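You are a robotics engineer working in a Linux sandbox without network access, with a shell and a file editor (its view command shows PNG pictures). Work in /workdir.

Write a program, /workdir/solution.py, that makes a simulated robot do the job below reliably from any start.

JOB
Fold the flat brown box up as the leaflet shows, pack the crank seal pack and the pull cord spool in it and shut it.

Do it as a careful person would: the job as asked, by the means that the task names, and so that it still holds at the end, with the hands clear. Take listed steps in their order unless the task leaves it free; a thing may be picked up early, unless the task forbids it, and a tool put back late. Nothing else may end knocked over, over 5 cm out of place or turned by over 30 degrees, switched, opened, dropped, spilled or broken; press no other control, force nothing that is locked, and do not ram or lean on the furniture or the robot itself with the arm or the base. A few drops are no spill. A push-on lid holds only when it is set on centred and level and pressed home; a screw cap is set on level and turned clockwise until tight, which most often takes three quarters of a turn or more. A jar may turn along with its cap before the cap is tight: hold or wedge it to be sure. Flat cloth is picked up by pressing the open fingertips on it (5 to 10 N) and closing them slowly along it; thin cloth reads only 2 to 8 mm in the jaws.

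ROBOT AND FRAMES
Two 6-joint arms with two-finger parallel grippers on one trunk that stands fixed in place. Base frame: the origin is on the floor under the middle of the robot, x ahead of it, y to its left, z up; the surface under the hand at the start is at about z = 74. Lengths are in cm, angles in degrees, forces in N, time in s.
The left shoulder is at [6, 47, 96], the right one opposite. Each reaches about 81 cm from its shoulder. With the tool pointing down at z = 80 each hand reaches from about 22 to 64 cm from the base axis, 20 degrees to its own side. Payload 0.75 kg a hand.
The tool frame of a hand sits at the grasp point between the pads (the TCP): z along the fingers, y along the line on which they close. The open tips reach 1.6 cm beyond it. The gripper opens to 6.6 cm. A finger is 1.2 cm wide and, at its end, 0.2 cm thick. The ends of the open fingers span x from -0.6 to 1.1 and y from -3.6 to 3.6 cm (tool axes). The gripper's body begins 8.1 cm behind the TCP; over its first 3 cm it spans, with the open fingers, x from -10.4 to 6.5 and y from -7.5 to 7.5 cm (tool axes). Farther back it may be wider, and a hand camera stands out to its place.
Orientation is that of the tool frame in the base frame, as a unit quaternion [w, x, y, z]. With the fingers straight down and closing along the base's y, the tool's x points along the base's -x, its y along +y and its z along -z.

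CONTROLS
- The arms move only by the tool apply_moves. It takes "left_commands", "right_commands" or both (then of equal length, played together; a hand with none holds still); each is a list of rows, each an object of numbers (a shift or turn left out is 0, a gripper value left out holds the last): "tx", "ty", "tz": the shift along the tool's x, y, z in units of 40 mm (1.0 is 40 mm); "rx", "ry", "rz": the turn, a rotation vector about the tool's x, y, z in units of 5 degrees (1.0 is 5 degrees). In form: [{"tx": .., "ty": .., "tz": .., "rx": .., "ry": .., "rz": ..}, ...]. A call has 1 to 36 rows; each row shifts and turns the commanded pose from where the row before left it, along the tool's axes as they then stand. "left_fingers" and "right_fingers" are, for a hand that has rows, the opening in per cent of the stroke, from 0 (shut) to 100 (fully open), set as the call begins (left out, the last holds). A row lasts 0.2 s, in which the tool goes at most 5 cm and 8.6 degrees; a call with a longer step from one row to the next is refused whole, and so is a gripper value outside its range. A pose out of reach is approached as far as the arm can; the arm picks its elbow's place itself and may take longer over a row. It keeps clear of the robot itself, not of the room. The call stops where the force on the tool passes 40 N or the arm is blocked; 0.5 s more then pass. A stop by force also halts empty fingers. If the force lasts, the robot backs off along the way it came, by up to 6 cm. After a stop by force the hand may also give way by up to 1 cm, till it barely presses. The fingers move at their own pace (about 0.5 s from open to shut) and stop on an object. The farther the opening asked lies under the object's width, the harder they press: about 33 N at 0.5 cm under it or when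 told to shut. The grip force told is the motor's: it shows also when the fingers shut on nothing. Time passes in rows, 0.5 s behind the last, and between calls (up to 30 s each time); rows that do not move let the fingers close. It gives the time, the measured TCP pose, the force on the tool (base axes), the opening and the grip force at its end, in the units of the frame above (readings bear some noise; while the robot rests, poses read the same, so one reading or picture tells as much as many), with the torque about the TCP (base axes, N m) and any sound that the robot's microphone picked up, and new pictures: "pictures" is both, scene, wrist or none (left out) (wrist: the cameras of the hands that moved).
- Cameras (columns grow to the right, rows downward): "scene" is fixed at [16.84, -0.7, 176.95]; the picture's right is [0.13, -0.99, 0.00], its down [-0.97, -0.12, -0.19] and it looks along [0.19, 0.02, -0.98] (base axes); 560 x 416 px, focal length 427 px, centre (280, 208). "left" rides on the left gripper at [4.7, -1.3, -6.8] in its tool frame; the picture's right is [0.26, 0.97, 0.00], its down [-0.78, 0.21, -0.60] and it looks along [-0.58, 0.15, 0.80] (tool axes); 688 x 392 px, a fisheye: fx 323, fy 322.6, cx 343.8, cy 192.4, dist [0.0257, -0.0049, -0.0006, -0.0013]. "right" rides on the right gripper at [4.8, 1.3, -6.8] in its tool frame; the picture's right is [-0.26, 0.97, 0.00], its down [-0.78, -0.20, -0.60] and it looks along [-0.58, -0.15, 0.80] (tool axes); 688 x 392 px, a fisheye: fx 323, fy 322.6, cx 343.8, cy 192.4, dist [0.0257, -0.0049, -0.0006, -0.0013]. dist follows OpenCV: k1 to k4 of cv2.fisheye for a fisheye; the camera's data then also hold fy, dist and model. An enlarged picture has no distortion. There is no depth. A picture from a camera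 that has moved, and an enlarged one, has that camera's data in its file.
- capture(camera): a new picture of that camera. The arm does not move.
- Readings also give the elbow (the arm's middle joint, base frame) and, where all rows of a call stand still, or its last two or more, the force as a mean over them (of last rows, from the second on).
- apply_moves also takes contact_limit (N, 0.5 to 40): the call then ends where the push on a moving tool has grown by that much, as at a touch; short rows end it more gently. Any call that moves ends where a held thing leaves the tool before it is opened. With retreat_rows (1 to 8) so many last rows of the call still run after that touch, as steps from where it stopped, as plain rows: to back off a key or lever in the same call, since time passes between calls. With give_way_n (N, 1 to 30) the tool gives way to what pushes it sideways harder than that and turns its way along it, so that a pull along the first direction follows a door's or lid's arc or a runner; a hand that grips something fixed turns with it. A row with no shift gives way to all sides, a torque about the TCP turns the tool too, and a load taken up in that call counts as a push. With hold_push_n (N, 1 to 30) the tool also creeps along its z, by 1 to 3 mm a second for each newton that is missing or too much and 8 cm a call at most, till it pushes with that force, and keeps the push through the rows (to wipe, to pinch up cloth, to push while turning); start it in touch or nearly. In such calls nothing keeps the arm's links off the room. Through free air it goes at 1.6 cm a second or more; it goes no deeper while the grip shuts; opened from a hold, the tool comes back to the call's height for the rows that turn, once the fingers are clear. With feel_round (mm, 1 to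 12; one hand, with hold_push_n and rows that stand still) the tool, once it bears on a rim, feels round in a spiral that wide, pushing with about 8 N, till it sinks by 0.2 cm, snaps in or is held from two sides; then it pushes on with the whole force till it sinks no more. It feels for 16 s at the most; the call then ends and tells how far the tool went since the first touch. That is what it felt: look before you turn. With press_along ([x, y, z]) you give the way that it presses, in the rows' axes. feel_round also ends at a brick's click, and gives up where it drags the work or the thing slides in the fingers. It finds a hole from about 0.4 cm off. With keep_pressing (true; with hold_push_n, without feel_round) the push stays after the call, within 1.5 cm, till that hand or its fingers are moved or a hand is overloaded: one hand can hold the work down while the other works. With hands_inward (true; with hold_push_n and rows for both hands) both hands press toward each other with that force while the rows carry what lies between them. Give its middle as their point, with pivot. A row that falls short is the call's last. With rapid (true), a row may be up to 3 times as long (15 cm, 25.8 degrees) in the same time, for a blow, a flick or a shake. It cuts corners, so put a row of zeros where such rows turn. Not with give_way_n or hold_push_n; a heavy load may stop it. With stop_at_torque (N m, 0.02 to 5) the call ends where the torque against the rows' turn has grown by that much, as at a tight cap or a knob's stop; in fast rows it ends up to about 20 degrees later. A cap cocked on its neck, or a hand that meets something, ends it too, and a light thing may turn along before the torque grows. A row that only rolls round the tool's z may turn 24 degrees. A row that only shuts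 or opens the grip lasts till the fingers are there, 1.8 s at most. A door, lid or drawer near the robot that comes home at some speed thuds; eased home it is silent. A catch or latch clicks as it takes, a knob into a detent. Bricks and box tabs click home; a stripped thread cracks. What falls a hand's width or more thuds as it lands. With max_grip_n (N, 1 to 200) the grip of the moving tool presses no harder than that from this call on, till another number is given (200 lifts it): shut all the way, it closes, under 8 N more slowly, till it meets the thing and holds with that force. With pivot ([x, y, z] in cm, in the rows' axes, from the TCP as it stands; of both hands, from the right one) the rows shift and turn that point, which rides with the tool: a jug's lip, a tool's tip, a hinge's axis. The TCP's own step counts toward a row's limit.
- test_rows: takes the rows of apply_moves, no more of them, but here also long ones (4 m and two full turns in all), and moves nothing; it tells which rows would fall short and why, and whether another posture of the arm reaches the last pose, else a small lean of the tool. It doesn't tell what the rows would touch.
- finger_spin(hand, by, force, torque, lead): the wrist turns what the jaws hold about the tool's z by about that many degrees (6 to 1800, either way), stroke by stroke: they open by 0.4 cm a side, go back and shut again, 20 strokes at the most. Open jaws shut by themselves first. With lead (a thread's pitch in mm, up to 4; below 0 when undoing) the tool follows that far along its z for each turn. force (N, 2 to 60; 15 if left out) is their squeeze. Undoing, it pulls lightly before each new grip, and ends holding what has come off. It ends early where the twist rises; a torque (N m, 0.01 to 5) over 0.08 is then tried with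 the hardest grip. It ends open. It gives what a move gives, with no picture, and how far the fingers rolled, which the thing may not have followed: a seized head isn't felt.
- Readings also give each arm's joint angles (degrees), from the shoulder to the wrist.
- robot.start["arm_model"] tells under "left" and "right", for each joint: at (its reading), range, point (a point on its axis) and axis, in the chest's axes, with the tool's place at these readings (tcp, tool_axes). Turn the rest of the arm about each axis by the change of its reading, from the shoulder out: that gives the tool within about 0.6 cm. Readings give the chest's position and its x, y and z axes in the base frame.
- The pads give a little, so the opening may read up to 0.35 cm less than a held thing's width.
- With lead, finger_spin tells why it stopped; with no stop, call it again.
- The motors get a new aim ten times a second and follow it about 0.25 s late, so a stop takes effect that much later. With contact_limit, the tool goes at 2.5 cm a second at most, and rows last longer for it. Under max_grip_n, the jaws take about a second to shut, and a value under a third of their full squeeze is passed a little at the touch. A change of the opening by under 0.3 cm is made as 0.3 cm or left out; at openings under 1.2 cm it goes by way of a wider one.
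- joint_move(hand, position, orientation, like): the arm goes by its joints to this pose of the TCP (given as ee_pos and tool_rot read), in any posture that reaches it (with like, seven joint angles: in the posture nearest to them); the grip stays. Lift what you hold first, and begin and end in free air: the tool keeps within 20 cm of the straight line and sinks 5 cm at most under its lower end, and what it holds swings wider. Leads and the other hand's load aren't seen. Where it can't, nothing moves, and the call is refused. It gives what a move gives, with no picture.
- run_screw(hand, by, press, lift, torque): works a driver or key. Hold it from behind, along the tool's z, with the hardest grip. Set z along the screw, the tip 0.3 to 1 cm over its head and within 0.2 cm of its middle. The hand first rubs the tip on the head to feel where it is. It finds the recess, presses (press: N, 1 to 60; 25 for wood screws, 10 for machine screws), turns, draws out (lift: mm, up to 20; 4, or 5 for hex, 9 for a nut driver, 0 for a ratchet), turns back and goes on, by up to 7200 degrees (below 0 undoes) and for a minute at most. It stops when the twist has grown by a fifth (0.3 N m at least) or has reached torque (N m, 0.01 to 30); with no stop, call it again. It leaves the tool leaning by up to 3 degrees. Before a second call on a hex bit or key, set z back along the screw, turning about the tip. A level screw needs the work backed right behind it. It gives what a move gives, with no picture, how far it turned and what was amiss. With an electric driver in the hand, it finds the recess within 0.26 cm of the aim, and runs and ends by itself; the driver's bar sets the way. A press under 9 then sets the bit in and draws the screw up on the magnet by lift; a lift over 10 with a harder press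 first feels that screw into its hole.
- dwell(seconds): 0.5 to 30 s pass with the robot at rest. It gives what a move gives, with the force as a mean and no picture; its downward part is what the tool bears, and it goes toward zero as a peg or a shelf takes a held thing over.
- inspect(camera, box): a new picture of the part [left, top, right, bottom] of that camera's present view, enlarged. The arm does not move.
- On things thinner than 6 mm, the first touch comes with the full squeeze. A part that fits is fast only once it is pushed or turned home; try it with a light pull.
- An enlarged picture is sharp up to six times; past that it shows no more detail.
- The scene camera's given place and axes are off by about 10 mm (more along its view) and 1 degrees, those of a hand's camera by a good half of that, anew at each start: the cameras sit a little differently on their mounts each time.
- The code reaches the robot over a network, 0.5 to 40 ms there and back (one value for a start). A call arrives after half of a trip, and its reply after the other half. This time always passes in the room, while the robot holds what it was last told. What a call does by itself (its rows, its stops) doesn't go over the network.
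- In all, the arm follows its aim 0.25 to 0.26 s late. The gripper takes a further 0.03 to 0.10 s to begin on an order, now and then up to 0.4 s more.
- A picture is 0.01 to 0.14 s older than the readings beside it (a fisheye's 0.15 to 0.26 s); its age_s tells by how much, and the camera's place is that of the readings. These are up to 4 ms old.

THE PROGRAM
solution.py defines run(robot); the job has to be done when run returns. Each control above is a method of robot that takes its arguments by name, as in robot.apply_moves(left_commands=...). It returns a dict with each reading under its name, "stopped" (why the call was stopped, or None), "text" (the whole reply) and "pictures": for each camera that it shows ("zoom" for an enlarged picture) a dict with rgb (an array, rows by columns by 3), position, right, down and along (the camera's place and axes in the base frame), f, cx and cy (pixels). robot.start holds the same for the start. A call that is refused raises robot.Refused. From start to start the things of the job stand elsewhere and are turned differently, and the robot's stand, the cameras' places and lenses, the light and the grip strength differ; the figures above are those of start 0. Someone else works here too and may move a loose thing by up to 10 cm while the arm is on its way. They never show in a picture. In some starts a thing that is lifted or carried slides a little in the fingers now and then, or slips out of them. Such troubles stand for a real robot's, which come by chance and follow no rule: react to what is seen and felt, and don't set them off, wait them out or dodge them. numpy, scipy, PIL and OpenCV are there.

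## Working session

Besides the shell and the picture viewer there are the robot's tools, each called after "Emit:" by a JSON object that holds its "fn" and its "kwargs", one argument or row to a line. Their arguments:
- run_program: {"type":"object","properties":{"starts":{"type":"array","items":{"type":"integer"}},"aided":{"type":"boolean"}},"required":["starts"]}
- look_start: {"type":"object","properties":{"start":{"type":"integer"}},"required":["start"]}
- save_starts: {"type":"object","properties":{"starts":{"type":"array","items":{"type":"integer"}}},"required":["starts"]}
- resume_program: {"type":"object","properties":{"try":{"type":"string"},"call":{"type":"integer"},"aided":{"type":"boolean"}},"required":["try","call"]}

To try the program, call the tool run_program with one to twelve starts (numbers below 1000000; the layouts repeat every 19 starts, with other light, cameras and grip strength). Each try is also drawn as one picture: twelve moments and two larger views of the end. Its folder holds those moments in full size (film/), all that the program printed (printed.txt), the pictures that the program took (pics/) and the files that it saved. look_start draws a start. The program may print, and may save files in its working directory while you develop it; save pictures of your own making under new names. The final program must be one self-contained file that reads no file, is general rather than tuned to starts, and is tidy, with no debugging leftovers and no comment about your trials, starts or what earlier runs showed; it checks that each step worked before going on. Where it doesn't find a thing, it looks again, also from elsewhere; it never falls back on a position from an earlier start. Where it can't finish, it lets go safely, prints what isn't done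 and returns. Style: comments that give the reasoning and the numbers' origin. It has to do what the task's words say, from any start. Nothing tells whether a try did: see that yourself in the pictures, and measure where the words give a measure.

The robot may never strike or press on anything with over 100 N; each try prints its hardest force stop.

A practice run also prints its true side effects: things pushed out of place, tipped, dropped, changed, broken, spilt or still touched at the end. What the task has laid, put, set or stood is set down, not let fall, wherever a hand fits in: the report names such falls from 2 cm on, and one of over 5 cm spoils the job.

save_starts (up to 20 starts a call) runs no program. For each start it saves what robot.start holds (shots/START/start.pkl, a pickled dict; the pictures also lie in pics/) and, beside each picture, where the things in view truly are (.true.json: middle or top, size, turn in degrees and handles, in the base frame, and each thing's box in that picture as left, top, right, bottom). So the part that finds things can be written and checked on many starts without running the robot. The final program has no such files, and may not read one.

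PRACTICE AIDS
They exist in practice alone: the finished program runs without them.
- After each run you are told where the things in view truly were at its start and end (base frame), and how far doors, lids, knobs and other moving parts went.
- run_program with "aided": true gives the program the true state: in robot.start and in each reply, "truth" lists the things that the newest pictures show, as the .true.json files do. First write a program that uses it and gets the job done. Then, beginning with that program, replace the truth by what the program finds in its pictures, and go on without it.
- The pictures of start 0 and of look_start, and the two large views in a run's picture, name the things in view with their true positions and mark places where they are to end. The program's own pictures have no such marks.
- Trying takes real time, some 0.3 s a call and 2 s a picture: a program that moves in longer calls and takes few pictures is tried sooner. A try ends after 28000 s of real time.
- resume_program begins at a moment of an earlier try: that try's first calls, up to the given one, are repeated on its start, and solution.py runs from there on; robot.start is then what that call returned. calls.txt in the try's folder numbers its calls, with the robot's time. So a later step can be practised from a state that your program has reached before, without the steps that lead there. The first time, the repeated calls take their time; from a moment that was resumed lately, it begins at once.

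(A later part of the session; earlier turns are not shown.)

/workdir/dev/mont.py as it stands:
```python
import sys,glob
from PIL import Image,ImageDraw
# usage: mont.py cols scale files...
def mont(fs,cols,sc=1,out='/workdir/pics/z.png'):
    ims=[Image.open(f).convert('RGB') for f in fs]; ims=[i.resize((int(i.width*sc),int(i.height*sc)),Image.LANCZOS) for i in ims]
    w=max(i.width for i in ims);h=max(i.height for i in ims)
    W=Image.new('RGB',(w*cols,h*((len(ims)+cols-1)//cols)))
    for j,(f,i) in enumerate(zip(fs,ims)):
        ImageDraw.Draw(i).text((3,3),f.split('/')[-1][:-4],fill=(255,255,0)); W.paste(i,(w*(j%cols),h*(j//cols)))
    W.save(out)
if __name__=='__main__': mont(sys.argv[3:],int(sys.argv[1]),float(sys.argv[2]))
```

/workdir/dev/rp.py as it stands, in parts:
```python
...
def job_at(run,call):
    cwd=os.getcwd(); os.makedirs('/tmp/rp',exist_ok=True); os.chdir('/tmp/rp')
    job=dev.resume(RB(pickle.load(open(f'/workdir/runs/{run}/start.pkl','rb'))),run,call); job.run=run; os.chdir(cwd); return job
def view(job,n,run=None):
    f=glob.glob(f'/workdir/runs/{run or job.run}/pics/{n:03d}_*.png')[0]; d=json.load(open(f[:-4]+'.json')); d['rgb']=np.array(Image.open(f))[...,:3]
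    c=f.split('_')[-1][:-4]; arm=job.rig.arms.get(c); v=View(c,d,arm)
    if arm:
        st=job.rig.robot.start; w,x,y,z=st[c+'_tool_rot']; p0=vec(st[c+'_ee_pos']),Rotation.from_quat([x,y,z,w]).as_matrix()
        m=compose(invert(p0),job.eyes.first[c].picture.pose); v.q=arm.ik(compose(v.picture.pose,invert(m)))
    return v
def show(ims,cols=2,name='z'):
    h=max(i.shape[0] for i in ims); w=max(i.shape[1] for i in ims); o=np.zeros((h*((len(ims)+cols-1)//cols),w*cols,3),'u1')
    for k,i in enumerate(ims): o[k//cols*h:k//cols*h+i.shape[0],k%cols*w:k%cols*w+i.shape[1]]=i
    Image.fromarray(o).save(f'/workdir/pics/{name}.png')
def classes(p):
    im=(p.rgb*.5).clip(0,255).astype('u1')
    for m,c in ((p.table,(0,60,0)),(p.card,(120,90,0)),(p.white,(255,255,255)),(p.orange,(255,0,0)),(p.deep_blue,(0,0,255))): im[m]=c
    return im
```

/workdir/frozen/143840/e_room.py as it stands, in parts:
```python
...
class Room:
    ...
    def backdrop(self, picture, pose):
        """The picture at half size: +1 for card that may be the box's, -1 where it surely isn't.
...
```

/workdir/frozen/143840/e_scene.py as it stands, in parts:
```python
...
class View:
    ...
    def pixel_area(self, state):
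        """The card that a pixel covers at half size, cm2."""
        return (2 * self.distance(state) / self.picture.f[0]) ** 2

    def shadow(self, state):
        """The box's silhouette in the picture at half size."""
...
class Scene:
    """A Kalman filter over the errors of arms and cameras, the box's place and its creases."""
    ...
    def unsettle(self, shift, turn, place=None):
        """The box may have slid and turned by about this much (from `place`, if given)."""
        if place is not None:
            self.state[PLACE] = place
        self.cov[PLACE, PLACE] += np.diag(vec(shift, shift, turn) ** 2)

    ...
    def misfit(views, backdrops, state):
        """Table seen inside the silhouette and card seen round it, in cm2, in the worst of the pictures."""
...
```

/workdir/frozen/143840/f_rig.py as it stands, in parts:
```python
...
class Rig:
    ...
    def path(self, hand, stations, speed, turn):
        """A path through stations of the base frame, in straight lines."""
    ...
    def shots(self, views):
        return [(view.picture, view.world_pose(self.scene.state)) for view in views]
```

```bash
cd /workdir && grep -E "^(STEP|RESULT|TROUBLE|SLIDE|CARRY|ASTRAY|PLAN)" runs/052_start10/log.txt | cut -c1-150 | sed 's/ {.*//' | head -100
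```

```text
STEP lift the far side call 40 t100 cpu28
PLAN 4.31 [ 39.5   4.  -30. ] () [inf inf inf inf inf inf inf inf inf inf inf inf inf inf inf inf]
SLIDE [ 47.6    8.15 -23.29] -> [ 39.5   4.  -30. ] [ 39.5   4.  -30. ] 15 ('left', array([0.09, 1.91, 1.95])) []
PLAN 3.36 [ 41.07   4.98 -26.52] () [ inf  inf  inf  inf  inf  inf 0.8  0.82  inf  inf 0.24 0.26  inf  inf 0.3  0.32]
RESULT lift the far side True 11.4
PLAN 4.0 [ 40.82   5.13 -26.92] () [ inf  inf  inf  inf  inf  inf 0.7  0.72  inf  inf 0.23 0.25  inf  inf 0.29 0.31]
RESULT lift the far side True 34.9
STEP fold up the far side call 91 t192 cpu34
PLAN 3.74 [ 40.14   5.55 -28.02] () [ inf  inf 0.44 0.46  inf  inf 0.35 0.37  inf  inf 0.21 0.23  inf  inf 0.29 0.31]
RESULT fold up the far side True 90.8
STEP lift the near side call 110 t227 cpu36
PLAN 3.45 [ 40.02   5.77 -28.01] () [0.02  inf 0.54 0.56 0.1   inf 0.83 0.85 0.18  inf  inf  inf 0.26  inf  inf  inf]
RESULT lift the near side True 13.7
PLAN 3.45 [ 40.     5.34 -29.47] () [0.03 0.62 0.45 0.47 0.11 0.7   inf  inf 0.19 0.78  inf  inf 0.27 0.86  inf  inf]
RESULT lift the near side True 31.6
STEP fold up the near side call 143 t281 cpu40
PLAN 3.58 [ 40.32   5.25 -30.04] () [0.01  inf 0.32  inf 0.09 0.68 0.62 0.64 0.17 0.76  inf  inf 0.25 0.84  inf  inf]
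RESULT fold up the near side True 90.6
STEP fold in the far front ear call 162 t326 cpu46
PLAN 3.15 [ 40.08   5.09 -30.16] () [ inf  inf 0.55  inf  inf  inf 0.63  inf]
RESULT fold in the far front ear True 89.4
STEP fold in the near front ear call 182 t358 cpu47
PLAN 2.47 [ 39.96   4.88 -30.23] () [ inf  inf  inf 0.21  inf  inf  inf 0.29]
RESULT fold in the near front ear True 88.1
STEP fold in the far back ear call 196 t383 cpu49
PLAN 2.42 [39.5  8.  -7.5] () [inf inf inf inf inf inf inf inf]
SLIDE [ 39.95   4.82 -30.1 ] -> [39.5  8.  -7.5] [39.5  8.  -7.5] 13 ('left', array([-9.08,  1.59,  6.49])) []
PLAN 1.26 [39.68  7.95 -8.2 ] () [ inf 0.02  inf  inf  inf  inf  inf  inf]
RESULT fold in the far back ear True 86.4
STEP fold in the near back ear call 230 t437 cpu52
PLAN 1.24 [39.66  7.94 -8.17] () [ inf 0.02  inf  inf  inf 0.14  inf  inf]
RESULT fold in the near back ear True 87.0
STEP lift the front wall's edge call 244 t462 cpu54
PLAN 1.22 [39.64  7.87 -8.15] () [0.]
RESULT lift the front wall's edge True 2.3
STEP stand the front wall up call 264 t491 cpu56
PLAN 1.22 [39.5   7.92 -7.84] () [0.]
RESULT stand the front wall up True 46.4
STEP roll the front wall over the ears call 276 t510 cpu57
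PLAN 1.46 [39.5 -4.   0. ] () [0.53]
SLIDE [39.44  7.79 -7.86] -> [39.5 -4.   0. ] [39.5 -4.   0. ] 19 ('left', array([-8.96,  1.59,  6.49])) []
PLAN 1.23 [39.5 -4.   0. ] () [inf]
SLIDE [39.76 -3.93  0.3 ] -> [39.5 -4.   0. ] [39.5 -4.   0. ] 2 ('left', array([-8.97,  1.59,  6.49])) []
PLAN 1.22 [39.5 -4.   0. ] () [inf]
SLIDE [39.69 -3.98  0.21] -> [39.5 -4.   0. ] [39.5 -4.   0. ] 2 ('left', array([-8.97,  1.59,  6.49])) []
PLAN 1.23 [39.5 -4.   0. ] () [inf]
SLIDE [39.71 -3.91  0.27] -> [39.5 -4.   0. ] [39.5 -4.   0. ] 2 ('left', array([-8.97,  1.59,  6.49])) []
PLAN 1.23 [39.5 -4.   0. ] () [inf]
SLIDE [39.67 -3.88  0.35] -> [39.5 -4.   0. ] [39.5 -4.   0. ] 2 ('left', array([-8.98,  1.59,  6.49])) []
PLAN 1.23 [39.5 -4.   0. ] () [inf]
SLIDE [39.84 -3.85  0.5 ] -> [39.5 -4.   0. ] [39.5 -4.   0. ] 2 ('left', array([-8.98,  1.59,  6.49])) []
PLAN 1.22 [39.5 -4.   0. ] () [inf]
SLIDE [39.65 -3.93  0.15] -> [39.5 -4.   0. ] [39.5 -4.   0. ] 2 ('left', array([-8.98,  1.59,  6.49])) []
PLAN 1.22 [39.5 -4.   0. ] () [inf]
SLIDE [39.67 -3.94  0.14] -> [39.5 -4.   0. ] [39.5 -4.   0. ] 2 ('left', array([-8.98,  1.59,  6.49])) []
PLAN 1.23 [39.5 -4.   0. ] () [inf]
SLIDE [39.87 -3.9   0.27] -> [39.5 -4.   0. ] [39.5 -4.   0. ] 2 ('left', array([-8.98,  1.59,  6.49])) []
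PLAN 1.23 [39.5 -4.   0. ] () [inf]
SLIDE [39.71 -3.94  0.17] -> [39.5 -4.   0. ] [39.5 -4.   0. ] 2 ('left', array([-8.99,  1.59,  6.49])) []
PLAN 1.22 [39.5 -4.   0. ] () [inf]
SLIDE [39.51 -3.97  0.38] -> [39.5 -4.   0. ] [39.5 -4.   0. ] 2 ('left', array([-8.99,  1.59,  6.49])) []
PLAN 1.22 [39.5 -4.   0. ] () [inf]
SLIDE [39.58 -3.96  0.35] -> [39.5 -4.   0. ] [39.5 -4.   0. ] 2 ('left', array([-8.99,  1.59,  6.49])) []
PLAN 1.23 [39.5 -4.   0. ] () [inf]
SLIDE [39.72 -3.94  0.39] -> [39.5 -4.   0. ] [39.5 -4.   0. ] 2 ('left', array([-8.99,  1.59,  6.49])) []
PLAN 1.22 [39.5 -4.   0. ] () [inf]
SLIDE [39.55 -4.01  0.24] -> [39.5 -4.   0. ] [39.5 -4.   0. ] 2 ('left', array([-8.99,  1.59,  6.49])) []
TROUBLE no place found for the box from which to roll the front wall over the ears
PLAN 1.22 [39.5 -4.   0. ] () [inf]
SLIDE [39.67 -3.98  0.2 ] -> [39.5 -4.   0. ] [39.5 -4.   0. ] 2 ('left', array([-8.99,  1.59,  6.49])) []
PLAN 1.22 [39.5 -4.   0. ] () [inf]
SLIDE [39.66 -4.02  0.18] -> [39.5 -4.   0. ] [39.5 -4.   0. ] 2 ('left', array([-8.99,  1.59,  6.49])) []
PLAN 1.22 [39.5 -4.   0. ] () [inf]
SLIDE [39.66 -3.98  0.16] -> [39.5 -4.   0. ] [39.5 -4.   0. ] 2 ('left', array([-8.99,  1.59,  6.49])) []
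PLAN 1.22 [39.5 -4.   0. ] () [inf]
SLIDE [39.61 -3.92  0.18] -> [39.5 -4.   0. ] [39.5 -4.   0. ] 2 ('left', array([-8.99,  1.59,  6.49])) []
PLAN 1.22 [39.5 -4.   0. ] () [inf]
SLIDE [39.66 -3.9   0.22] -> [39.5 -4.   0. ] [39.5 -4.   0. ] 2 ('left', array([-9.  ,  1.59,  6.49])) []
PLAN 1.23 [39.5 -4.   0. ] () [inf]
SLIDE [39.72 -3.9   0.27] -> [39.5 -4.   0. ] [39.5 -4.   0. ] 2 ('left', array([-9.  ,  1.59,  6.49])) []
PLAN 0.22 [39.51 -4.07  0.03] () [0.]
TROUBLE the right hand was stopped (stopped in row 3 (right hand): the held thing left the tool; the commanded pose is now the measured one)
RESULT roll the front wall over the ears None 0
PLAN 0.22 [39.27 -3.71 -0.04] () [0.]
TROUBLE the right hand was stopped (stopped in row 30 (right hand): the force on the tool passed its limit at 41 N (the readings are from after the st
RESULT roll the front wall over the ears None 0
PLAN 1.25 [39.5 -4.   0. ] () [inf]
SLIDE [39.26 -2.76  1.08] -> [39.5 -4.   0. ] [39.5 -4.   0. ] 3 ('left', array([-8.74,  1.59,  6.5 ])) []
PLAN 0.22 [39.35 -3.9   0.34] () [0.]
TROUBLE the right hand was stopped (stopped in row 29 (right hand): the force on the tool passed its limit at 42 N (the readings are from after the st
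RESULT roll the front wall over the ears None 0
TROUBLE failed to roll the front wall over the ears
```

```bash
cd /workdir && grep -B3 -A2 "ASTRAY" runs/052_start*/log.txt | cut -c1-230 | head -40; echo; grep -A32 "SLIDE \[39.82" runs/052_start2/log.txt | cut -c1-200
```

```text
runs/052_start2/log.txt-SEEN #20 L s0 fit142 mis1.2 [44.37 25.78 21.58] d[0.27 0.18 0.58] cpu10
runs/052_start2/log.txt-#21 t55 n9 L[-9.79 14.92 32.38] e[ 0.1  -0.07 -0.16] F[ 3 -3  3] o6.6
runs/052_start2/log.txt-#22 t60 n16 R[ -9.98 -14.95  12.93] e[ 0.29 -0.62 -0.81] F[-10 -10   0] o6.6
runs/052_start2/log.txt:ASTRAY right
runs/052_start2/log.txt-#23 t60 n2 R[ -9.98 -14.95  12.93] e[ 0.15 -0.02 -0.25] F[ -9 -10   0] o6.6
runs/052_start2/log.txt-SEEN #25 R s0 fit198 mis0.6 [44.32 25.69 21.44] d[0.22 0.09 0.44] cpu11

SLIDE [39.82 -0.16  7.09] -> [ 39.5  -2.  -22.5] [ 39.5  -2.  -22.5] 16 ('right', array([ 8.63, -2.98,  6.23])) []
#175 t376 n13 L[-5.54 37.1  32.42] e[ 0.14 -0.29 -0.14] F[ 3 -3  3] o6.6
#176 t379 n11 R[ 8.62 -2.   10.5 ] e[-0.16 -0.17  0.01] F[-11  -7  -1] o3.0
SEEN #179 S+R s0 fit324 mis1.6 [39.97 -0.22  7.23] d[ 0.47 -0.02  0.23] cpu81
#180 t382 n4 R[ 8.63 -2.    4.9 ] e[-0.04  0.1   0.12] F[1 2 2] o3.0
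#181 t383 n3 R[ 8.63 -2.    4.9 ] e[-0.05  0.17  0.07] F[-4 -2  5] o0.2 side+=89
#182 t387 n15 R[ 5.81 -7.73  4.9 ] e[0.07 0.21 0.13] F[ 7  5 -2] o0.2 box[ 39.1  -2.  -23. ]
#183 t389 n3 R[ 8.63 -2.    4.9 ] e[-0.05  0.26  0.18] F[-1 -3  0] o3.0
#184 t390 n4 R[ 8.62 -2.   10.5 ] e[-0.17 -0.06 -0.04] F[-2 -1 -4] o3.0
SEEN #187 S+R s0 fit337 mis2.5 [ 39.57  -1.94 -22.11] d[ 0.47 -0.04 -0.11] cpu82
PLAN 1.55 [ 39.57  -1.94 -22.11] () [0.    inf  inf  inf 0.08  inf  inf  inf 0.16  inf  inf  inf 0.24  inf  inf  inf]
WAY 0 left 0.0009967203474062652
#188 t395 n13 R[ 3.5 -3.   9. ] e[-0.02  0.32  0.14] F[ 4  7 -3] o0.0
SEEN #191 S+R s0 fit351 mis24.6 [ 39.48  -1.87 -22.08] d[ 0.38  0.03 -0.08] cpu83
SEEN #191 S+R s1 fit351 mis24.6 [ 39.48  -1.87 -22.08] d[ 0.38  0.03 -0.08] cpu84
SEEN #191 S+R s2 fit352 mis24.6 [ 39.5   -1.86 -22.1 ] d[ 0.4   0.04 -0.1 ] front 0.6~1.0(0.1) top 4.6~7.1(0.0) inner -6.4~7.2(0.0) back 0.7~0.8(-0.1) lid -0.9~1.0(0.0) flap 0.4~1.1(0.0) side+ 90.1~0.
#192 t402 n11 R[  4.2  -34.85  32.32] e[-0.38  0.05  0.06] F[4 4 3] o6.6
SEEN #194 S s0 fit268 mis2.8 [ 39.52  -1.88 -22.16] d[ 0.42  0.02 -0.16] cpu85
PLAN 1.55 [ 39.52  -1.88 -22.16] () [0.    inf  inf  inf 0.08  inf  inf  inf 0.16  inf  inf  inf 0.24  inf  inf  inf]
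WAY 0 left 0.0019997546179172055
#195 t406 n11 R[ 3.5 -3.   9. ] e[-0.15  0.01  0.11] F[-3 -6  2] o0.0
SEEN #198 S+R s0 fit351 mis25.6 [ 39.46  -1.86 -22.06] d[ 0.36  0.04 -0.06] cpu86
SEEN #198 S+R s1 fit351 mis25.6 [ 39.46  -1.85 -22.06] d[ 0.36  0.05 -0.06] cpu87
SEEN #198 S+R s2 fit351 mis25.6 [ 39.49  -1.85 -22.08] d[ 0.39  0.05 -0.08] front 0.5~1.0(0.1) top 4.2~7.0(0.0) inner -5.8~7.2(0.0) back 0.8~0.8(-0.1) lid -0.9~1.0(0.0) flap 0.4~1.1(0.0) side+ 90.1~0.
#199 t413 n11 R[  4.31 -34.88  32.32] e[-0.23  0.07 -0.02] F[3 4 2] o6.6
SEEN #201 S s0 fit269 mis2.8 [ 39.48  -1.83 -22.15] d[ 0.38  0.07 -0.15] cpu89
PLAN 1.55 [ 39.48  -1.83 -22.15] () [0.    inf  inf  inf 0.08  inf  inf  inf 0.16  inf  inf  inf 0.24  inf  inf  inf]
WAY 0 left 0.003091447870214655
#202 t417 n11 R[ 3.5 -3.   9. ] e[-0.13  0.05  0.1 ] F[ 0 -5  3] o0.0
SEEN #205 S+R s0 fit348 mis23.7 [ 39.49  -1.87 -22.07] d[ 0.39  0.03 -0.07] cpu90
SEEN #205 S+R s1 fit348 mis23.7 [ 39.49  -1.87 -22.07] d[ 0.39  0.03 -0.07] cpu90
SEEN #205 S+R s2 fit349 mis23.7 [ 39.51  -1.86 -22.08] d[ 0.41  0.04 -0.08] front 0.3~1.0(0.1) top 4.6~7.1(0.0) inner -6.1~7.2(0.0) back 0.7~0.9(-0.1) lid -0.9~1.1(0.0) flap 0.5~1.1(0.0) side+ 90.1~0.
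#206 t424 n11 R[  4.35 -34.91  32.32] e[-0.07 -0.05  0.09] F[3 4 2] o6.6
```

```bash
cd /workdir && cat src/e_scene.py | sed -n '60,210p'; grep -h "^SEEN" runs/052_start*/log.txt | grep -o "s[012] fit[0-9]* mis[0-9.]*" | awk '{m=substr($3,4)+0; b=(m<2)?"a<2":(m<5)?"b<5":(m<10)?"c<10":(m<15)?"d<15":(m<20)?"e<20":"f>20"; c[$1" "b]++} END{for(k in c) print k,c[k]}' | sort
```

```text
    def __init__(self, arms):
        self.arms = arms
        self.state = np.zeros(ANGLES.stop)
        self.cov = np.diag(np.r_[ERROR_SPREAD, ERROR_SPREAD, 1, 1, 1.5, 1, 1, 1, 3, 3, 4,
                                 [0.2] * len(CREASES)] ** 2)
        self.locked = set()    # creases that the front wall's tabs hold fast
        self.adopt(self.state)

    def adopt(self, state):
        self.state = state
        for hand, arm in self.arms.items():
            arm.errors = state[PART[hand]]

    @property
    def place(self):
        return self.state[PLACE]

    @property
    def angles(self):
        return dict(zip(CREASES, self.state[ANGLES]))

    def doubt(self, crease):
        return self.cov[INDEX[crease], INDEX[crease]] ** 0.5

    def expect(self, crease, angle, spread):
        """Forget what was known of a crease: it has been moved to about this angle."""
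        i = INDEX[crease]
        self.state[i], self.cov[i], self.cov[:, i] = angle, 0, 0
        self.cov[i, i] = spread ** 2

    def lock(self, angles):
        for crease, angle in angles.items():
            self.expect(crease, angle, 0.5)
            self.locked.add(crease)

    def loosen(self, spread, creases):
        """These creases may have moved by about this much."""
        for crease in set(creases) - self.locked:
            self.cov[INDEX[crease], INDEX[crease]] += spread ** 2

    def unsettle(self, shift, turn, place=None):
        """The box may have slid and turned by about this much (from `place`, if given)."""
        if place is not None:
            self.state[PLACE] = place
        self.cov[PLACE, PLACE] += np.diag(vec(shift, shift, turn) ** 2)

    def learn_mount(self, view):
        found = fit_mount(view.picture, view.arm)
        if found is None:
            return False
        seen, information = found
        rows = np.eye(len(self.state))[PART[view.camera]][6:12]
        # The finger's measured shape is itself good to about 0.3 mm and 0.2 degrees.
        noise = np.linalg.inv(information + 1e-3 * np.eye(6)) + np.diag(vec(0.03, 0.03, 0.05, 0.2, 0.2, 0.2) ** 2)
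        gain = self.cov @ rows.T @ np.linalg.inv(rows @ self.cov @ rows.T + noise)
        self.adopt(self.state + gain @ (seen - rows @ self.state))
        self.cov = self.cov - gain @ rows @ self.cov
        return True

    def evidence(self, view, state, matches, scale):
        """One picture's normal equations on the state, with its own slack eliminated."""
        panel, local, seen, normals = matches
        base = view.box_pose(state)

        def residuals(y):
            shifts, turns = stacked(dict(zip(CREASES, y[6:])))
            points = shifts[panel] + np.einsum("nij,nj->ni", turns[panel], local)
            return ((view.picture.project(points, nudge(base, y[:6])) - seen) * normals).sum(1)

        r, J = jacobian(residuals, np.r_[view.slack, state[ANGLES]])
        H, g = robust_step(r, J, scale)
        chain = np.zeros((len(H), len(state)))
        chain[6:, ANGLES] = np.eye(len(CREASES))
        for i in np.r_[PART[view.camera], PLACE]:
            p, R = view.box_pose(state + 1e-3 * (np.arange(len(state)) == i))
            chain[:6, i] = np.r_[p - base[0], rotvec(R @ base[1].T)] / 1e-3
        own = np.diag(1 / PICTURE_SPREAD ** 2)
        inverse, pull, link = np.linalg.inv(H[:6, :6] + own), g[:6] + own @ view.slack, H[:6] @ chain
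        return (chain.T @ H @ chain - link.T @ inverse @ link, chain.T @ g - link.T @ inverse @ pull,
                lambda step: view.slack - inverse @ (pull + link @ step), r)

    def fit(self, views, reaches, state):
        """Fit the outline to the pictures, seeking its edges within fewer and fewer pixels.

        Returns the state, its covariance, and how many outline points fit within a pixel or so.
        """
        prior = np.linalg.inv(self.cov)
        for view in views:
            view.slack = np.zeros(6)
        # Close by, the same error is so many more pixels.
        zooms = [np.clip(22 / view.distance(state), 1, 3) for view in views]
        for reach in reaches:
            angles = dict(zip(CREASES, state[ANGLES]))
            matches = [match_silhouette(v.picture, nudge(v.box_pose(state), v.slack), angles, reach * zoom)
                       for v, zoom in zip(views, zooms)]
            for _ in range(2):
                parts = [self.evidence(v, state, m, max(0.5, reach / 5) * zoom) for v, m, zoom in zip(views, matches, zooms)]
                H = prior + sum(p[0] for p in parts)
                step = -np.linalg.solve(H, prior @ (state - self.state) + sum(p[1] for p in parts))
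                state = state + step
                for view, part in zip(views, parts):
                    view.slack = part[2](step)
        return state, np.linalg.inv(H), sum((np.abs(p[3]) < 1.2).sum() for p in parts)

    def search(self, views, backdrops, wide):
        """A first guess of the state: the one whose silhouette covers most card and least table.

        Unlike the fit of the outline this cannot lock on to a wrong edge. With `wide`, the box
        is sought up to 12 cm and 40 degrees from where it was.
        """
        spread = np.sqrt(np.diag(self.cov))
        cm2 = [view.pixel_area(self.state) for view in views]

        def score(state):
            # A standard deviation away from what is expected costs as much as 1 cm2 of card.
            covered = sum(k * b[v.shadow(state) > 0].sum() for v, b, k in zip(views, backdrops, cm2))
            return covered - (((state - self.state) / spread) ** 2).sum()

        def changed(state, where, value):
            state = state.copy()
            state[where] = value
            return state

        state = self.state
        if wide:
            places = self.place + grid(np.arange(-12, 13, 3), np.arange(-12, 13, 3), np.arange(-40, 41, 10))
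            state = max((changed(state, PLACE, place) for place in places), key=score)
        steps = np.zeros(len(state))
        for view in views:
            steps[PART[view.camera]][3:6] = np.where(spread[PART[view.camera]][3:6] > 1.2, 2, 0)
        steps[PLACE] = np.where(spread[PLACE] > 0.3, (1, 1, 2), 0)
        for _ in range(2):
            state = climb(score, state, steps, 2)
            for i in np.r_[ANGLES][spread[ANGLES] > 2]:
                reach = np.arange(-3, 3.01, min(0.5, 3 / spread[i])) * spread[i]
                state = max((changed(state, i, a) for a in np.clip(self.state[i] + reach, -60, 125)), key=score)
        return state

    @staticmethod
    def misfit(views, backdrops, state):
        """Table seen inside the silhouette and card seen round it, in cm2, in the worst of the pictures."""
        areas = []
        for view, backdrop in zip(views, backdrops):
            inner = view.shadow(state)
            near, far = (cv2.dilate(inner, np.ones((k, k), np.uint8)) for k in (5, 25))
            wrong = (backdrop[cv2.erode(inner, np.ones((5, 5), np.uint8)) > 0] < 0).sum() + (backdrop[far > near] > 0).sum()
            areas.append(wrong * view.pixel_area(state))
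        return max(areas)
s0 a<2 263
s0 b<5 151
s0 c<10 26
s0 d<15 6
s0 f>20 36
s1 f>20 36
s2 b<5 1
s2 f>20 35
```

```bash
cd /workdir && ls runs/052_start2/ov | grep 0191; python3 dev/mont.py 2 1 runs/052_start2/ov/0191_0scene.jpg runs/052_start2/ov/0191_0right.jpg
```

```text
0191_0right.jpg
0191_0scene.jpg
0191_1right.jpg
0191_1scene.jpg
0191_2right.jpg
0191_2scene.jpg
```

View /workdir/pics/z.png

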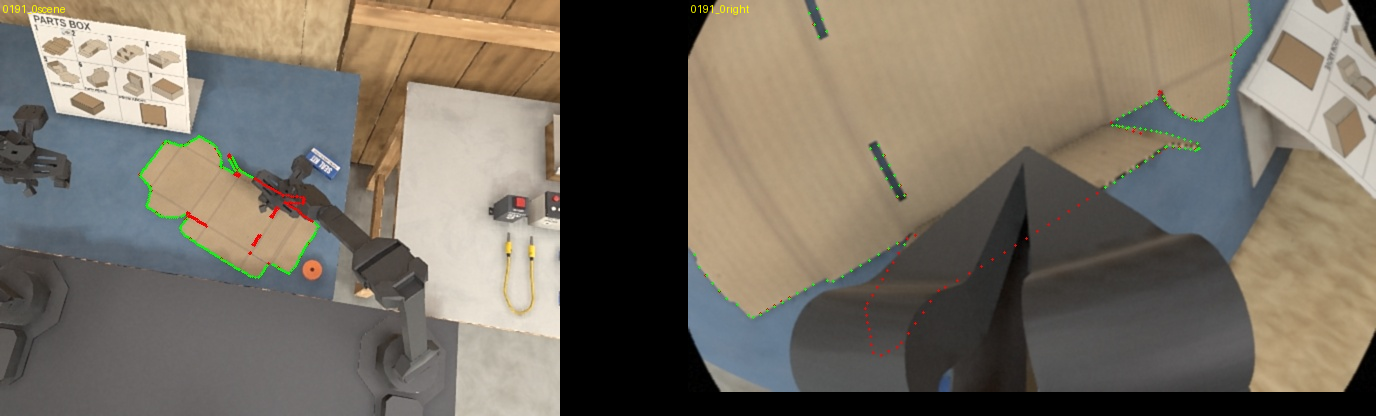

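```bash
cd /workdir && cat dev/rp.py; sed -n 1,58p src/e_scene.py; ls runs/052_start2/cp; grep -n "^19[01] " runs/052_start2/calls.txt | cut -c1-200; ls runs/052_start2/pics | head -3
```

```text
"""offline replay: job from a checkpoint, views from a run's pictures"""
import sys,os,pickle,json,glob,builtins
sys.path[:0]=['/workdir/src','/workdir/dev']
import dev,l_job
from l_job import *
from PIL import Image
builtins.log=print
class RB:
    class Refused(Exception): pass
    def __init__(s,start): s.start=start
def job_at(run,call):
    cwd=os.getcwd(); os.makedirs('/tmp/rp',exist_ok=True); os.chdir('/tmp/rp')
    job=dev.resume(RB(pickle.load(open(f'/workdir/runs/{run}/start.pkl','rb'))),run,call); job.run=run; os.chdir(cwd); return job
def view(job,n,run=None):
    f=glob.glob(f'/workdir/runs/{run or job.run}/pics/{n:03d}_*.png')[0]; d=json.load(open(f[:-4]+'.json')); d['rgb']=np.array(Image.open(f))[...,:3]
    c=f.split('_')[-1][:-4]; arm=job.rig.arms.get(c); v=View(c,d,arm)
    if arm:
        st=job.rig.robot.start; w,x,y,z=st[c+'_tool_rot']; p0=vec(st[c+'_ee_pos']),Rotation.from_quat([x,y,z,w]).as_matrix()
        m=compose(invert(p0),job.eyes.first[c].picture.pose); v.q=arm.ik(compose(v.picture.pose,invert(m)))
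    return v
def show(ims,cols=2,name='z'):
    h=max(i.shape[0] for i in ims); w=max(i.shape[1] for i in ims); o=np.zeros((h*((len(ims)+cols-1)//cols),w*cols,3),'u1')
    for k,i in enumerate(ims): o[k//cols*h:k//cols*h+i.shape[0],k%cols*w:k%cols*w+i.shape[1]]=i
    Image.fromarray(o).save(f'/workdir/pics/{name}.png')
def classes(p):
    im=(p.rgb*.5).clip(0,255).astype('u1')
    for m,c in ((p.table,(0,60,0)),(p.card,(120,90,0)),(p.white,(255,255,255)),(p.orange,(255,0,0)),(p.deep_blue,(0,0,255))): im[m]=c
    return im
from d_card import *  #dev


# ---------------------------------------------------------------- what is known

N_ERRORS = len(ERROR_SPREAD)
PART = {"left": slice(0, N_ERRORS), "right": slice(N_ERRORS, 2 * N_ERRORS),
        "scene": slice(2 * N_ERRORS, 2 * N_ERRORS + 6)}
PLACE = slice(2 * N_ERRORS + 6, 2 * N_ERRORS + 9)
ANGLES = slice(PLACE.stop, PLACE.stop + len(CREASES))
INDEX = {crease: ANGLES.start + i for i, crease in enumerate(CREASES)}
# What the error model leaves unexplained in a single picture (cm, degrees): play in the joints.
PICTURE_SPREAD = vec(0.08, 0.08, 0.08, 0.2, 0.2, 0.2)
# Edges are sought within so many pixels, pass by pass; wider while the arms' errors aren't known.
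REACHES, WIDE_REACHES = (8, 5, 3, 2), (24, 16, 10, 6, 4, 2.5)


@functools.lru_cache(8)
def folded_rims(angles):
    return folded(RIMS, dict(zip(CREASES, angles)))


class View:
    """A picture, the camera that took it and, for a hand's camera, the arm's angles then."""

    def __init__(self, camera, data, arm=None):
        self.camera, self.picture, self.arm = camera, Picture(data), arm
        self.q = arm.q.copy() if arm else None
        self.slack = np.zeros(6)

    def world_pose(self, state):
        errors = state[PART[self.camera]]
        return self.arm.camera_pose(self.q, errors) if self.arm else nudge(self.picture.pose, errors)

    def box_pose(self, state):
        return compose(invert(on_table(state[PLACE])), self.world_pose(state))

    def distance(self, state):
        """How far away the card in this picture is, for the most part."""
        points, pose = np.vstack(folded_rims(tuple(state[ANGLES]))), self.box_pose(state)
        pixels, away = self.picture.project(points, pose), np.linalg.norm(points - pose[0], axis=1)
        shown = (pixels > 0).all(1) & (pixels < self.picture.light.shape[::-1]).all(1)
        return np.percentile(away[shown] if shown.any() else away, 15)

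    def pixel_area(self, state):
        """The card that a pixel covers at half size, cm2."""
        return (2 * self.distance(state) / self.picture.f[0]) ** 2

    def shadow(self, state):
        """The box's silhouette in the picture at half size."""
        mask, pose = np.zeros(self.picture.light[::2, ::2].shape, np.uint8), self.box_pose(state)
        pixels = self.picture.project(np.vstack(folded_rims(tuple(state[ANGLES]))), pose)
        for rim in np.split(np.int32(np.clip(pixels, -5000, 5000) * 4), RIM_ENDS):
            cv2.fillPoly(mask, [rim], 1, shift=3)
        return mask


class Scene:
124.pkl
143.pkl
43.pkl
190:190 396.2 s capture
191:191 396.3 s capture
000_left.json
000_left.png
000_right.json
```

```bash
cd /workdir && cat > /tmp/t.py <<'E'
import sys; sys.path.insert(0,'/workdir/dev')
from rp import *
run='052_start2'; job=job_at(run,143)
def picno(run,call):
    n=0
    for l in open(f'/workdir/runs/{run}/calls.txt'):
        w=l.split()
        if w[0].isdigit() and int(w[0])<=call and 'capture' in l: n+=1
    return n
n=picno(run,191); print(n,sorted(glob.glob(f'/workdir/runs/{run}/pics/{n-1:03d}*png')+glob.glob(f'/workdir/runs/{run}/pics/{n:03d}*png')))
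V=[view(job,n-1),view(job,n)]
job.scene.state[PLACE]=(39.48,-1.87,-22.08); job.scene.unsettle(.4,1)
B=[job.room.backdrop(*s) for s in job.rig.shots(V)]
st,cov,f=job.scene.fit(V,REACHES,job.scene.state)
ims=[]
for v,b in zip(V,B):
    print(v.camera,Scene.misfit([v],[b],st),v.pixel_area(st))
    inner=v.shadow(st); near,far=(cv2.dilate(inner,np.ones((k,k),'u1')) for k in (5,25))
    im=classes(v.picture)[::2,::2].copy(); im[(cv2.erode(inner,np.ones((5,5),'u1'))>0)&(b<0)]=(255,0,255); im[(far>near)&(b>0)]=(0,255,255)
    ims.append(cv2.resize(im,None,fx=2,fy=2,interpolation=0))
show(ims)
E
python3 /tmp/t.py; sed -n '/class Picture/,/def project/p' src/c_cam.py
```

```text
58 ['/workdir/runs/052_start2/pics/057_scene.png']
class Picture:
    """A picture with its lens model, sorted by colour."""

    def __init__(self, data):
        self.pose = vec(data["position"]), axes(data["along"], data["down"])
        self.f = vec(data["f"], data.get("fy", data["f"]))
        self.c = vec(data["cx"], data["cy"]) - 0.5
        self.fisheye = data["dist"] if data.get("model") == "fisheye" else None
        self.measure(cv2.GaussianBlur(np.asarray(data["rgb"], np.float32), (0, 0), 0.7))
        lit = self.light > 120
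        bluest = np.percentile(self.warmth[lit], 12) if lit.any() else 0
        if bluest < -0.03:
            table = np.median(self.rgb[lit & (self.warmth < bluest + 0.04)], 0)
            self.measure(self.rgb * np.float32(TABLE_COLOUR / table))
        # Red over green is under 0.1 on card and over 0.16 on the spool, even where that shines.
        self.orange = (self.rgb[..., 0] - self.rgb[..., 1]) / (self.light + 30) > 0.135
        self.deep_blue = self.warmth < -0.21
        self.card = (self.warmth > 0.09) & (self.light > 110) & ~self.orange
        self.table = (self.warmth < -0.05) & (self.light > 90) & ~self.deep_blue
        self.white = (self.light > 400) & (np.abs(self.warmth - 0.02) < 0.06)

    def measure(self, rgb):
        self.rgb, self.light, self.red_blue = rgb, rgb.sum(2), rgb[..., 0] - rgb[..., 2]
        # About +0.16 on brown card, -0.1 on the table, near 0 on grey, white and black.
        self.warmth = self.red_blue / (self.light + 30)

    def project(self, points, pose=None):Traceback (most recent call last):
  File "/tmp/t.py", line 11, in <module>
    V=[view(job,n-1),view(job,n)]
                     ~~~~^^^^^^^
  File "/workdir/dev/rp.py", line 15, in view
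    f=glob.glob(f'/workdir/runs/{run or job.run}/pics/{n:03d}_*.png')[0]; d=json.load(open(f[:-4]+'.json')); d['rgb']=np.array(Image.open(f))[...,:3]
      ~~~~~~~~~~~~~~~~~~~~~~~~~~~~~~~~~~~~~~~~~~~~~~~~~~~~~~~~~~~~~~~^^^
IndexError: list index out of range
```

View /workdir/pics/z.png

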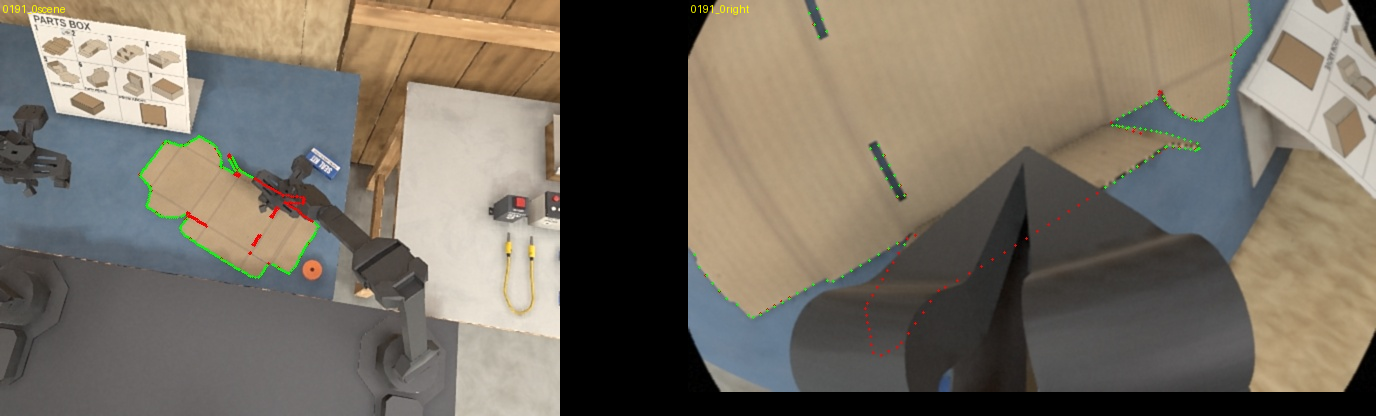

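```bash
cd /workdir && cat >> dev/rp.py <<'E'
def picno(run,call):
    """picture number of a capture call"""
    calls=[int(l.split()[0]) for l in open(f'/workdir/runs/{run}/calls.txt') if l.split()[0].isdigit() and 'capture' in l]
    nos=sorted({int(os.path.basename(f).split('_')[0]) for f in glob.glob(f'/workdir/runs/{run}/pics/*.png')}-{0})
    return nos[calls.index(call)+len(nos)-len(calls)]
def misfit_pic(job,V,st):
    ims=[]
    for v in V:
        b=job.room.backdrop(*job.rig.shots([v])[0]); print(v.camera,Scene.misfit([v],[b],st),v.pixel_area(st))
        inner=v.shadow(st); near,far=(cv2.dilate(inner,np.ones((k,k),'u1')) for k in (5,25))
        im=classes(v.picture)[::2,::2].copy(); im[(cv2.erode(inner,np.ones((5,5),'u1'))>0)&(b<0)]=(255,0,255); im[(far>near)&(b>0)]=(0,255,255)
        ims.append(cv2.resize(im,None,fx=2,fy=2,interpolation=0))
    show(ims)
E
cat > /tmp/t.py <<'E'
import sys; sys.path.insert(0,'/workdir/dev')
from rp import *
run='052_start2'; job=job_at(run,143)
V=[view(job,picno(run,c)) for c in (190,191)]; print([v.camera for v in V])
job.scene.state[PLACE]=(39.48,-1.87,-22.08); job.scene.unsettle(.4,1)
st,cov,f=job.scene.fit(V,REACHES,job.scene.state)
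misfit_pic(job,V,st)
E
python3 /tmp/t.py
```

```text
['scene', 'right']
scene 24.61601165730549 0.31558989304237806
right 2.376498349095079 0.01298632977647584
```

View /workdir/pics/z.png

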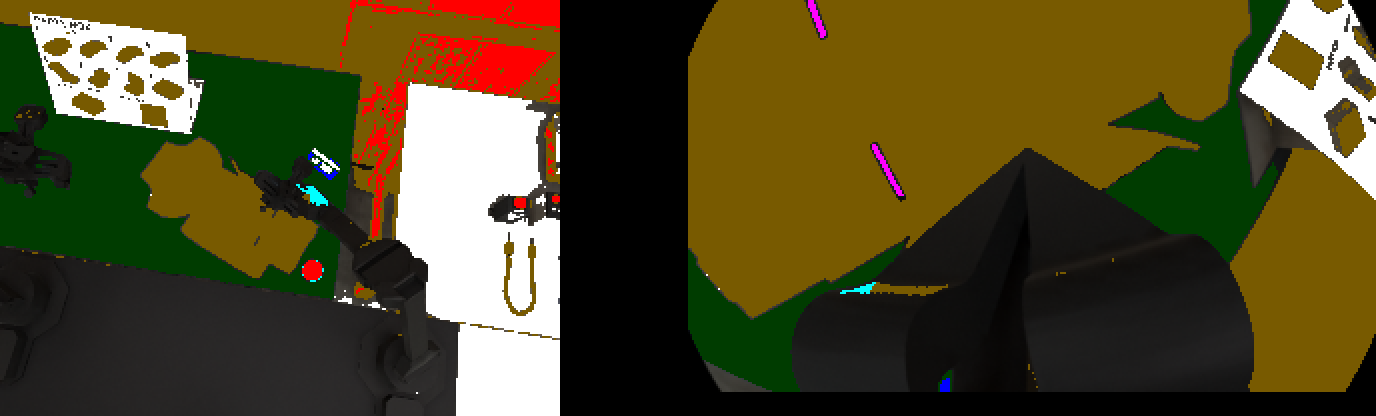

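```bash
cd /workdir && for s in 0 3 6 10 14; do grep -H "^SEEN" runs/052_start$s/log.txt | awk '{for(i=1;i<=NF;i++) if($i~/^mis/){m=substr($i,4)+0; if(m>8) print}}' | cut -c6-330; done; echo; sed -n '/^STEP lift the lid/,$p' runs/052_start14/log.txt | grep -E "^(STEP|RESULT|TROUBLE|SLIDE|CARRY|SPOT|PACKED)" | cut -c1-200
```

```text
052_start0/log.txt:SEEN #219 S+L s0 fit348 mis14.8 [ 38.11   2.9  -21.33] d[-0.09 -0.1  -0.33] be- -32.8~0.9(-33.6) cpu58
052_start0/log.txt:SEEN #249 S+L s0 fit389 mis8.4 [42.41  5.94  7.43] d[-0.19 -0.16 -0.57] cpu61
052_start3/log.txt:SEEN #103 S+L s0 fit160 mis9.5 [30.47  2.59 23.74] d[ 0.37 -0.31 -0.26] cpu41
052_start3/log.txt:SEEN #111 S+L s0 fit316 mis11.5 [39.5   2.01 22.96] d[ 0.4  -0.29 -0.04] cpu41
052_start3/log.txt:SEEN #115 S+L s0 fit259 mis10.8 [39.39  1.95 23.06] d[ 0.29 -0.35  0.06] cpu42
052_start3/log.txt:SEEN #183 S+L s0 fit375 mis9.3 [39.39  2.7  24.22] d[ 0.29 -0.3   0.22] cpu62
052_start3/log.txt:SEEN #191 S+L s0 fit372 mis8.3 [36.69 -3.74  7.98] d[ 0.19 -0.34 -0.02] cpu63
052_start3/log.txt:SEEN #348 S+L s0 fit225 mis10.3 [34.87  2.4  -7.51] d[ 0.27 -0.4   0.49] top 70.6~8.5(55.0) inner 41.7~9.3(30.8) fe+ 89.4~6.0(87.6) side- 86.0~0.7(90.3) fe- 89.9~5.9(89.3) be- 86.0~2.4(88.6) cpu79
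052_start6/log.txt:SEEN #98 S+L s0 fit298 mis10.0 [39.08 11.71 13.86] d[-0.02  0.21 -0.14] fe+ -32.3~0.5(-21.3) cpu37
052_start6/log.txt:SEEN #161 S+L s0 fit319 mis11.5 [34.93 18.03  7.55] d[-0.07  0.23  0.55] fe+ -32.1~0.5(-24.8) cpu48
052_start14/log.txt:SEEN #137 S+L s0 fit216 mis9.2 [31.16 15.14  7.58] d[ 0.16 -0.06 -0.42] cpu67
052_start14/log.txt:SEEN #208 S+L s0 fit339 mis9.1 [36.77 -1.77  7.76] d[-0.13 -0.17 -0.24] cpu77
052_start14/log.txt:SEEN #466 S+L s0 fit245 mis31.5 [35.27 -3.93 -8.01] d[ 0.07 -0.03 -1.01] back 32.4~0.2(29.3) flap 16.9~0.9(10.5) be- 85.3~2.7(89.4) cpu106
052_start14/log.txt:SEEN #466 S+L s1 fit247 mis31.4 [35.33 -3.89 -8.1 ] d[ 0.13  0.01 -1.1 ] back 32.4~0.2(29.3) flap 16.9~0.9(10.5) be- 85.3~2.7(89.4) cpu107

STEP lift the lid's edge call 351 t654 cpu90 {'be+': 88, 'side+': 90, 'inner': 99, 'top': 80, 'fe+': 90, 'front': 90, 'be-': 88, 'fe-': 90, 'side-': 90}
RESULT lift the lid's edge True 1.2
STEP stand the back wall up call 372 t684 cpu92 {'be+': 88, 'side+': 90, 'inner': 99, 'top': 80, 'fe+': 90, 'front': 90, 'flap': 13, 'be-': 88, 'fe-': 90, 'side-': 90}
RESULT stand the back wall up True 37.3
STEP turn up the far wing call 384 t708 cpu93 {'be+': 88, 'back': 38, 'side+': 90, 'inner': 99, 'top': 80, 'fe+': 90, 'front': 90, 'flap': 16, 'be-': 90, 'fe-': 90, 'side-': 90}
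SLIDE [36.48 -1.25  7.69] -> [ 45.5 -10.   37.5] [ 45.5 -10.   37.5] 24 ('right', array([-8.75, -2.41,  6.5 ])) []
SPOT #397 spool S (array([  51.75,  -13.31, -137.13]), 0.88) [ 59.  -32.9 105. ]
SLIDE [45.37 -9.83 37.79] -> [42.5 -4.  30. ] [42.5 -4.  30. ] 11 ('right', array([-8.69, -2.41,  6.5 ])) []
RESULT turn up the far wing True 66.1
STEP fold in the far wing call 428 t776 cpu101 {'be+': 88, 'wing+': 66, 'back': 33, 'side+': 90, 'inner': 99, 'top': 80, 'fe+': 90, 'front': 90, 'flap': 16, 'be-': 89, 'fe-': 90, 'side-': 90}
RESULT fold in the far wing True 94.9
STEP turn up the near wing call 443 t802 cpu104 {'be+': 88, 'wing+': 95, 'back': 33, 'side+': 90, 'inner': 99, 'lid': -1, 'top': 80, 'fe+': 90, 'front': 90, 'flap': 15, 'be-': 89, 'fe-': 90, 'side-': 
SLIDE [42.52 -4.4  30.86] -> [35.  -4.  -7.5] [35.  -4.  -7.5] 23 ('right', array([-8.66, -1.59,  6.5 ])) []
RESULT turn up the near wing True 67.6
STEP fold in the near wing call 475 t851 cpu109 {'be+': 88, 'wing+': 95, 'back': 31, 'side+': 90, 'inner': 99, 'lid': -2, 'top': 80, 'fe+': 90, 'front': 90, 'flap': 11, 'be-': 89, 'fe-': 90, 'wing-': 
RESULT fold in the near wing True 95.2
STEP fold in the lid's flap call 491 t876 cpu111 {'be+': 88, 'wing+': 95, 'back': 31, 'side+': 90, 'inner': 99, 'lid': -2, 'top': 80, 'fe+': 90, 'front': 90, 'flap': 16, 'be-': 89, 'fe-': 90, 'wing-':
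RESULT fold in the lid's flap True 58.5
STEP crank seal pack call 511 t907 cpu113 {'be+': 88, 'wing+': 94, 'back': 30, 'side+': 90, 'inner': 99, 'top': 80, 'fe+': 90, 'front': 90, 'flap': 58, 'be-': 89, 'fe-': 90, 'wing-': 95, 'side-': 90}
CARRY crank seal pack right 0 [ 28.9 -31.   60. ] [32.8  -4.48 79.73]
SPOT #519  pack S+R (array([ 28.91, -31.  ,  60.14]), 0.84) [ 28.9 -30.9  60. ]
SPOT #532  pack S+R (array([33.12, -4.42, 81.52]), 0.67) [33.  -4.6 80. ]
PACKED crank seal pack [-1.89  0.54  0.  ] 0.03119776869197124
STEP pull cord spool call 532 t939 cpu114 {'be+': 88, 'wing+': 94, 'back': 30, 'side+': 90, 'inner': 99, 'top': 80, 'fe+': 90, 'front': 90, 'flap': 58, 'be-': 89, 'fe-': 90, 'wing-': 95, 'side-': 90}
CARRY pull cord spool right 15 [ 51.75 -13.31   0.  ] [ 38.75  -5.8  -10.28]
SPOT #538 spool S+R (array([ 59.56, -32.12, 126.23]), 0.24) [ 59.  -32.9 105. ]
SPOT #545 spool S+R (array([26.63,  1.08, 79.45]), 0.41) [ 59.  -32.9 105. ]
SPOT #549 spool S+R (array([31.22, 22.41, 89.05]), 0.05) [ 59.  -32.9 105. ]
SPOT #554 spool S+L (array([ 58.79, -33.08, 113.27]), 0.51) [ 59.  -32.9 105. ]
CARRY pull cord spool right 0 [ 58.79 -33.08   0.  ] [ 38.75  -5.8  -10.28]
SPOT #559 spool S+R (array([ 58.81, -33.28, 162.29]), 1.02) [ 59.  -32.9 105. ]
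SPOT #572 spool S+R (array([ 38.93,  -5.72, 173.78]), 1.02) [39.  -5.6 94. ]
PACKED pull cord spool [4.08 0.32 0.  ] 0.0
STEP shut the lid call 572 t993 cpu117 {'be+': 88, 'wing+': 94, 'back': 30, 'side+': 90, 'inner': 99, 'top': 80, 'fe+': 90, 'front': 90, 'flap': 58, 'be-': 89, 'fe-': 90, 'wing-': 95, 'side-': 90}
RESULT shut the lid True 187.7
```

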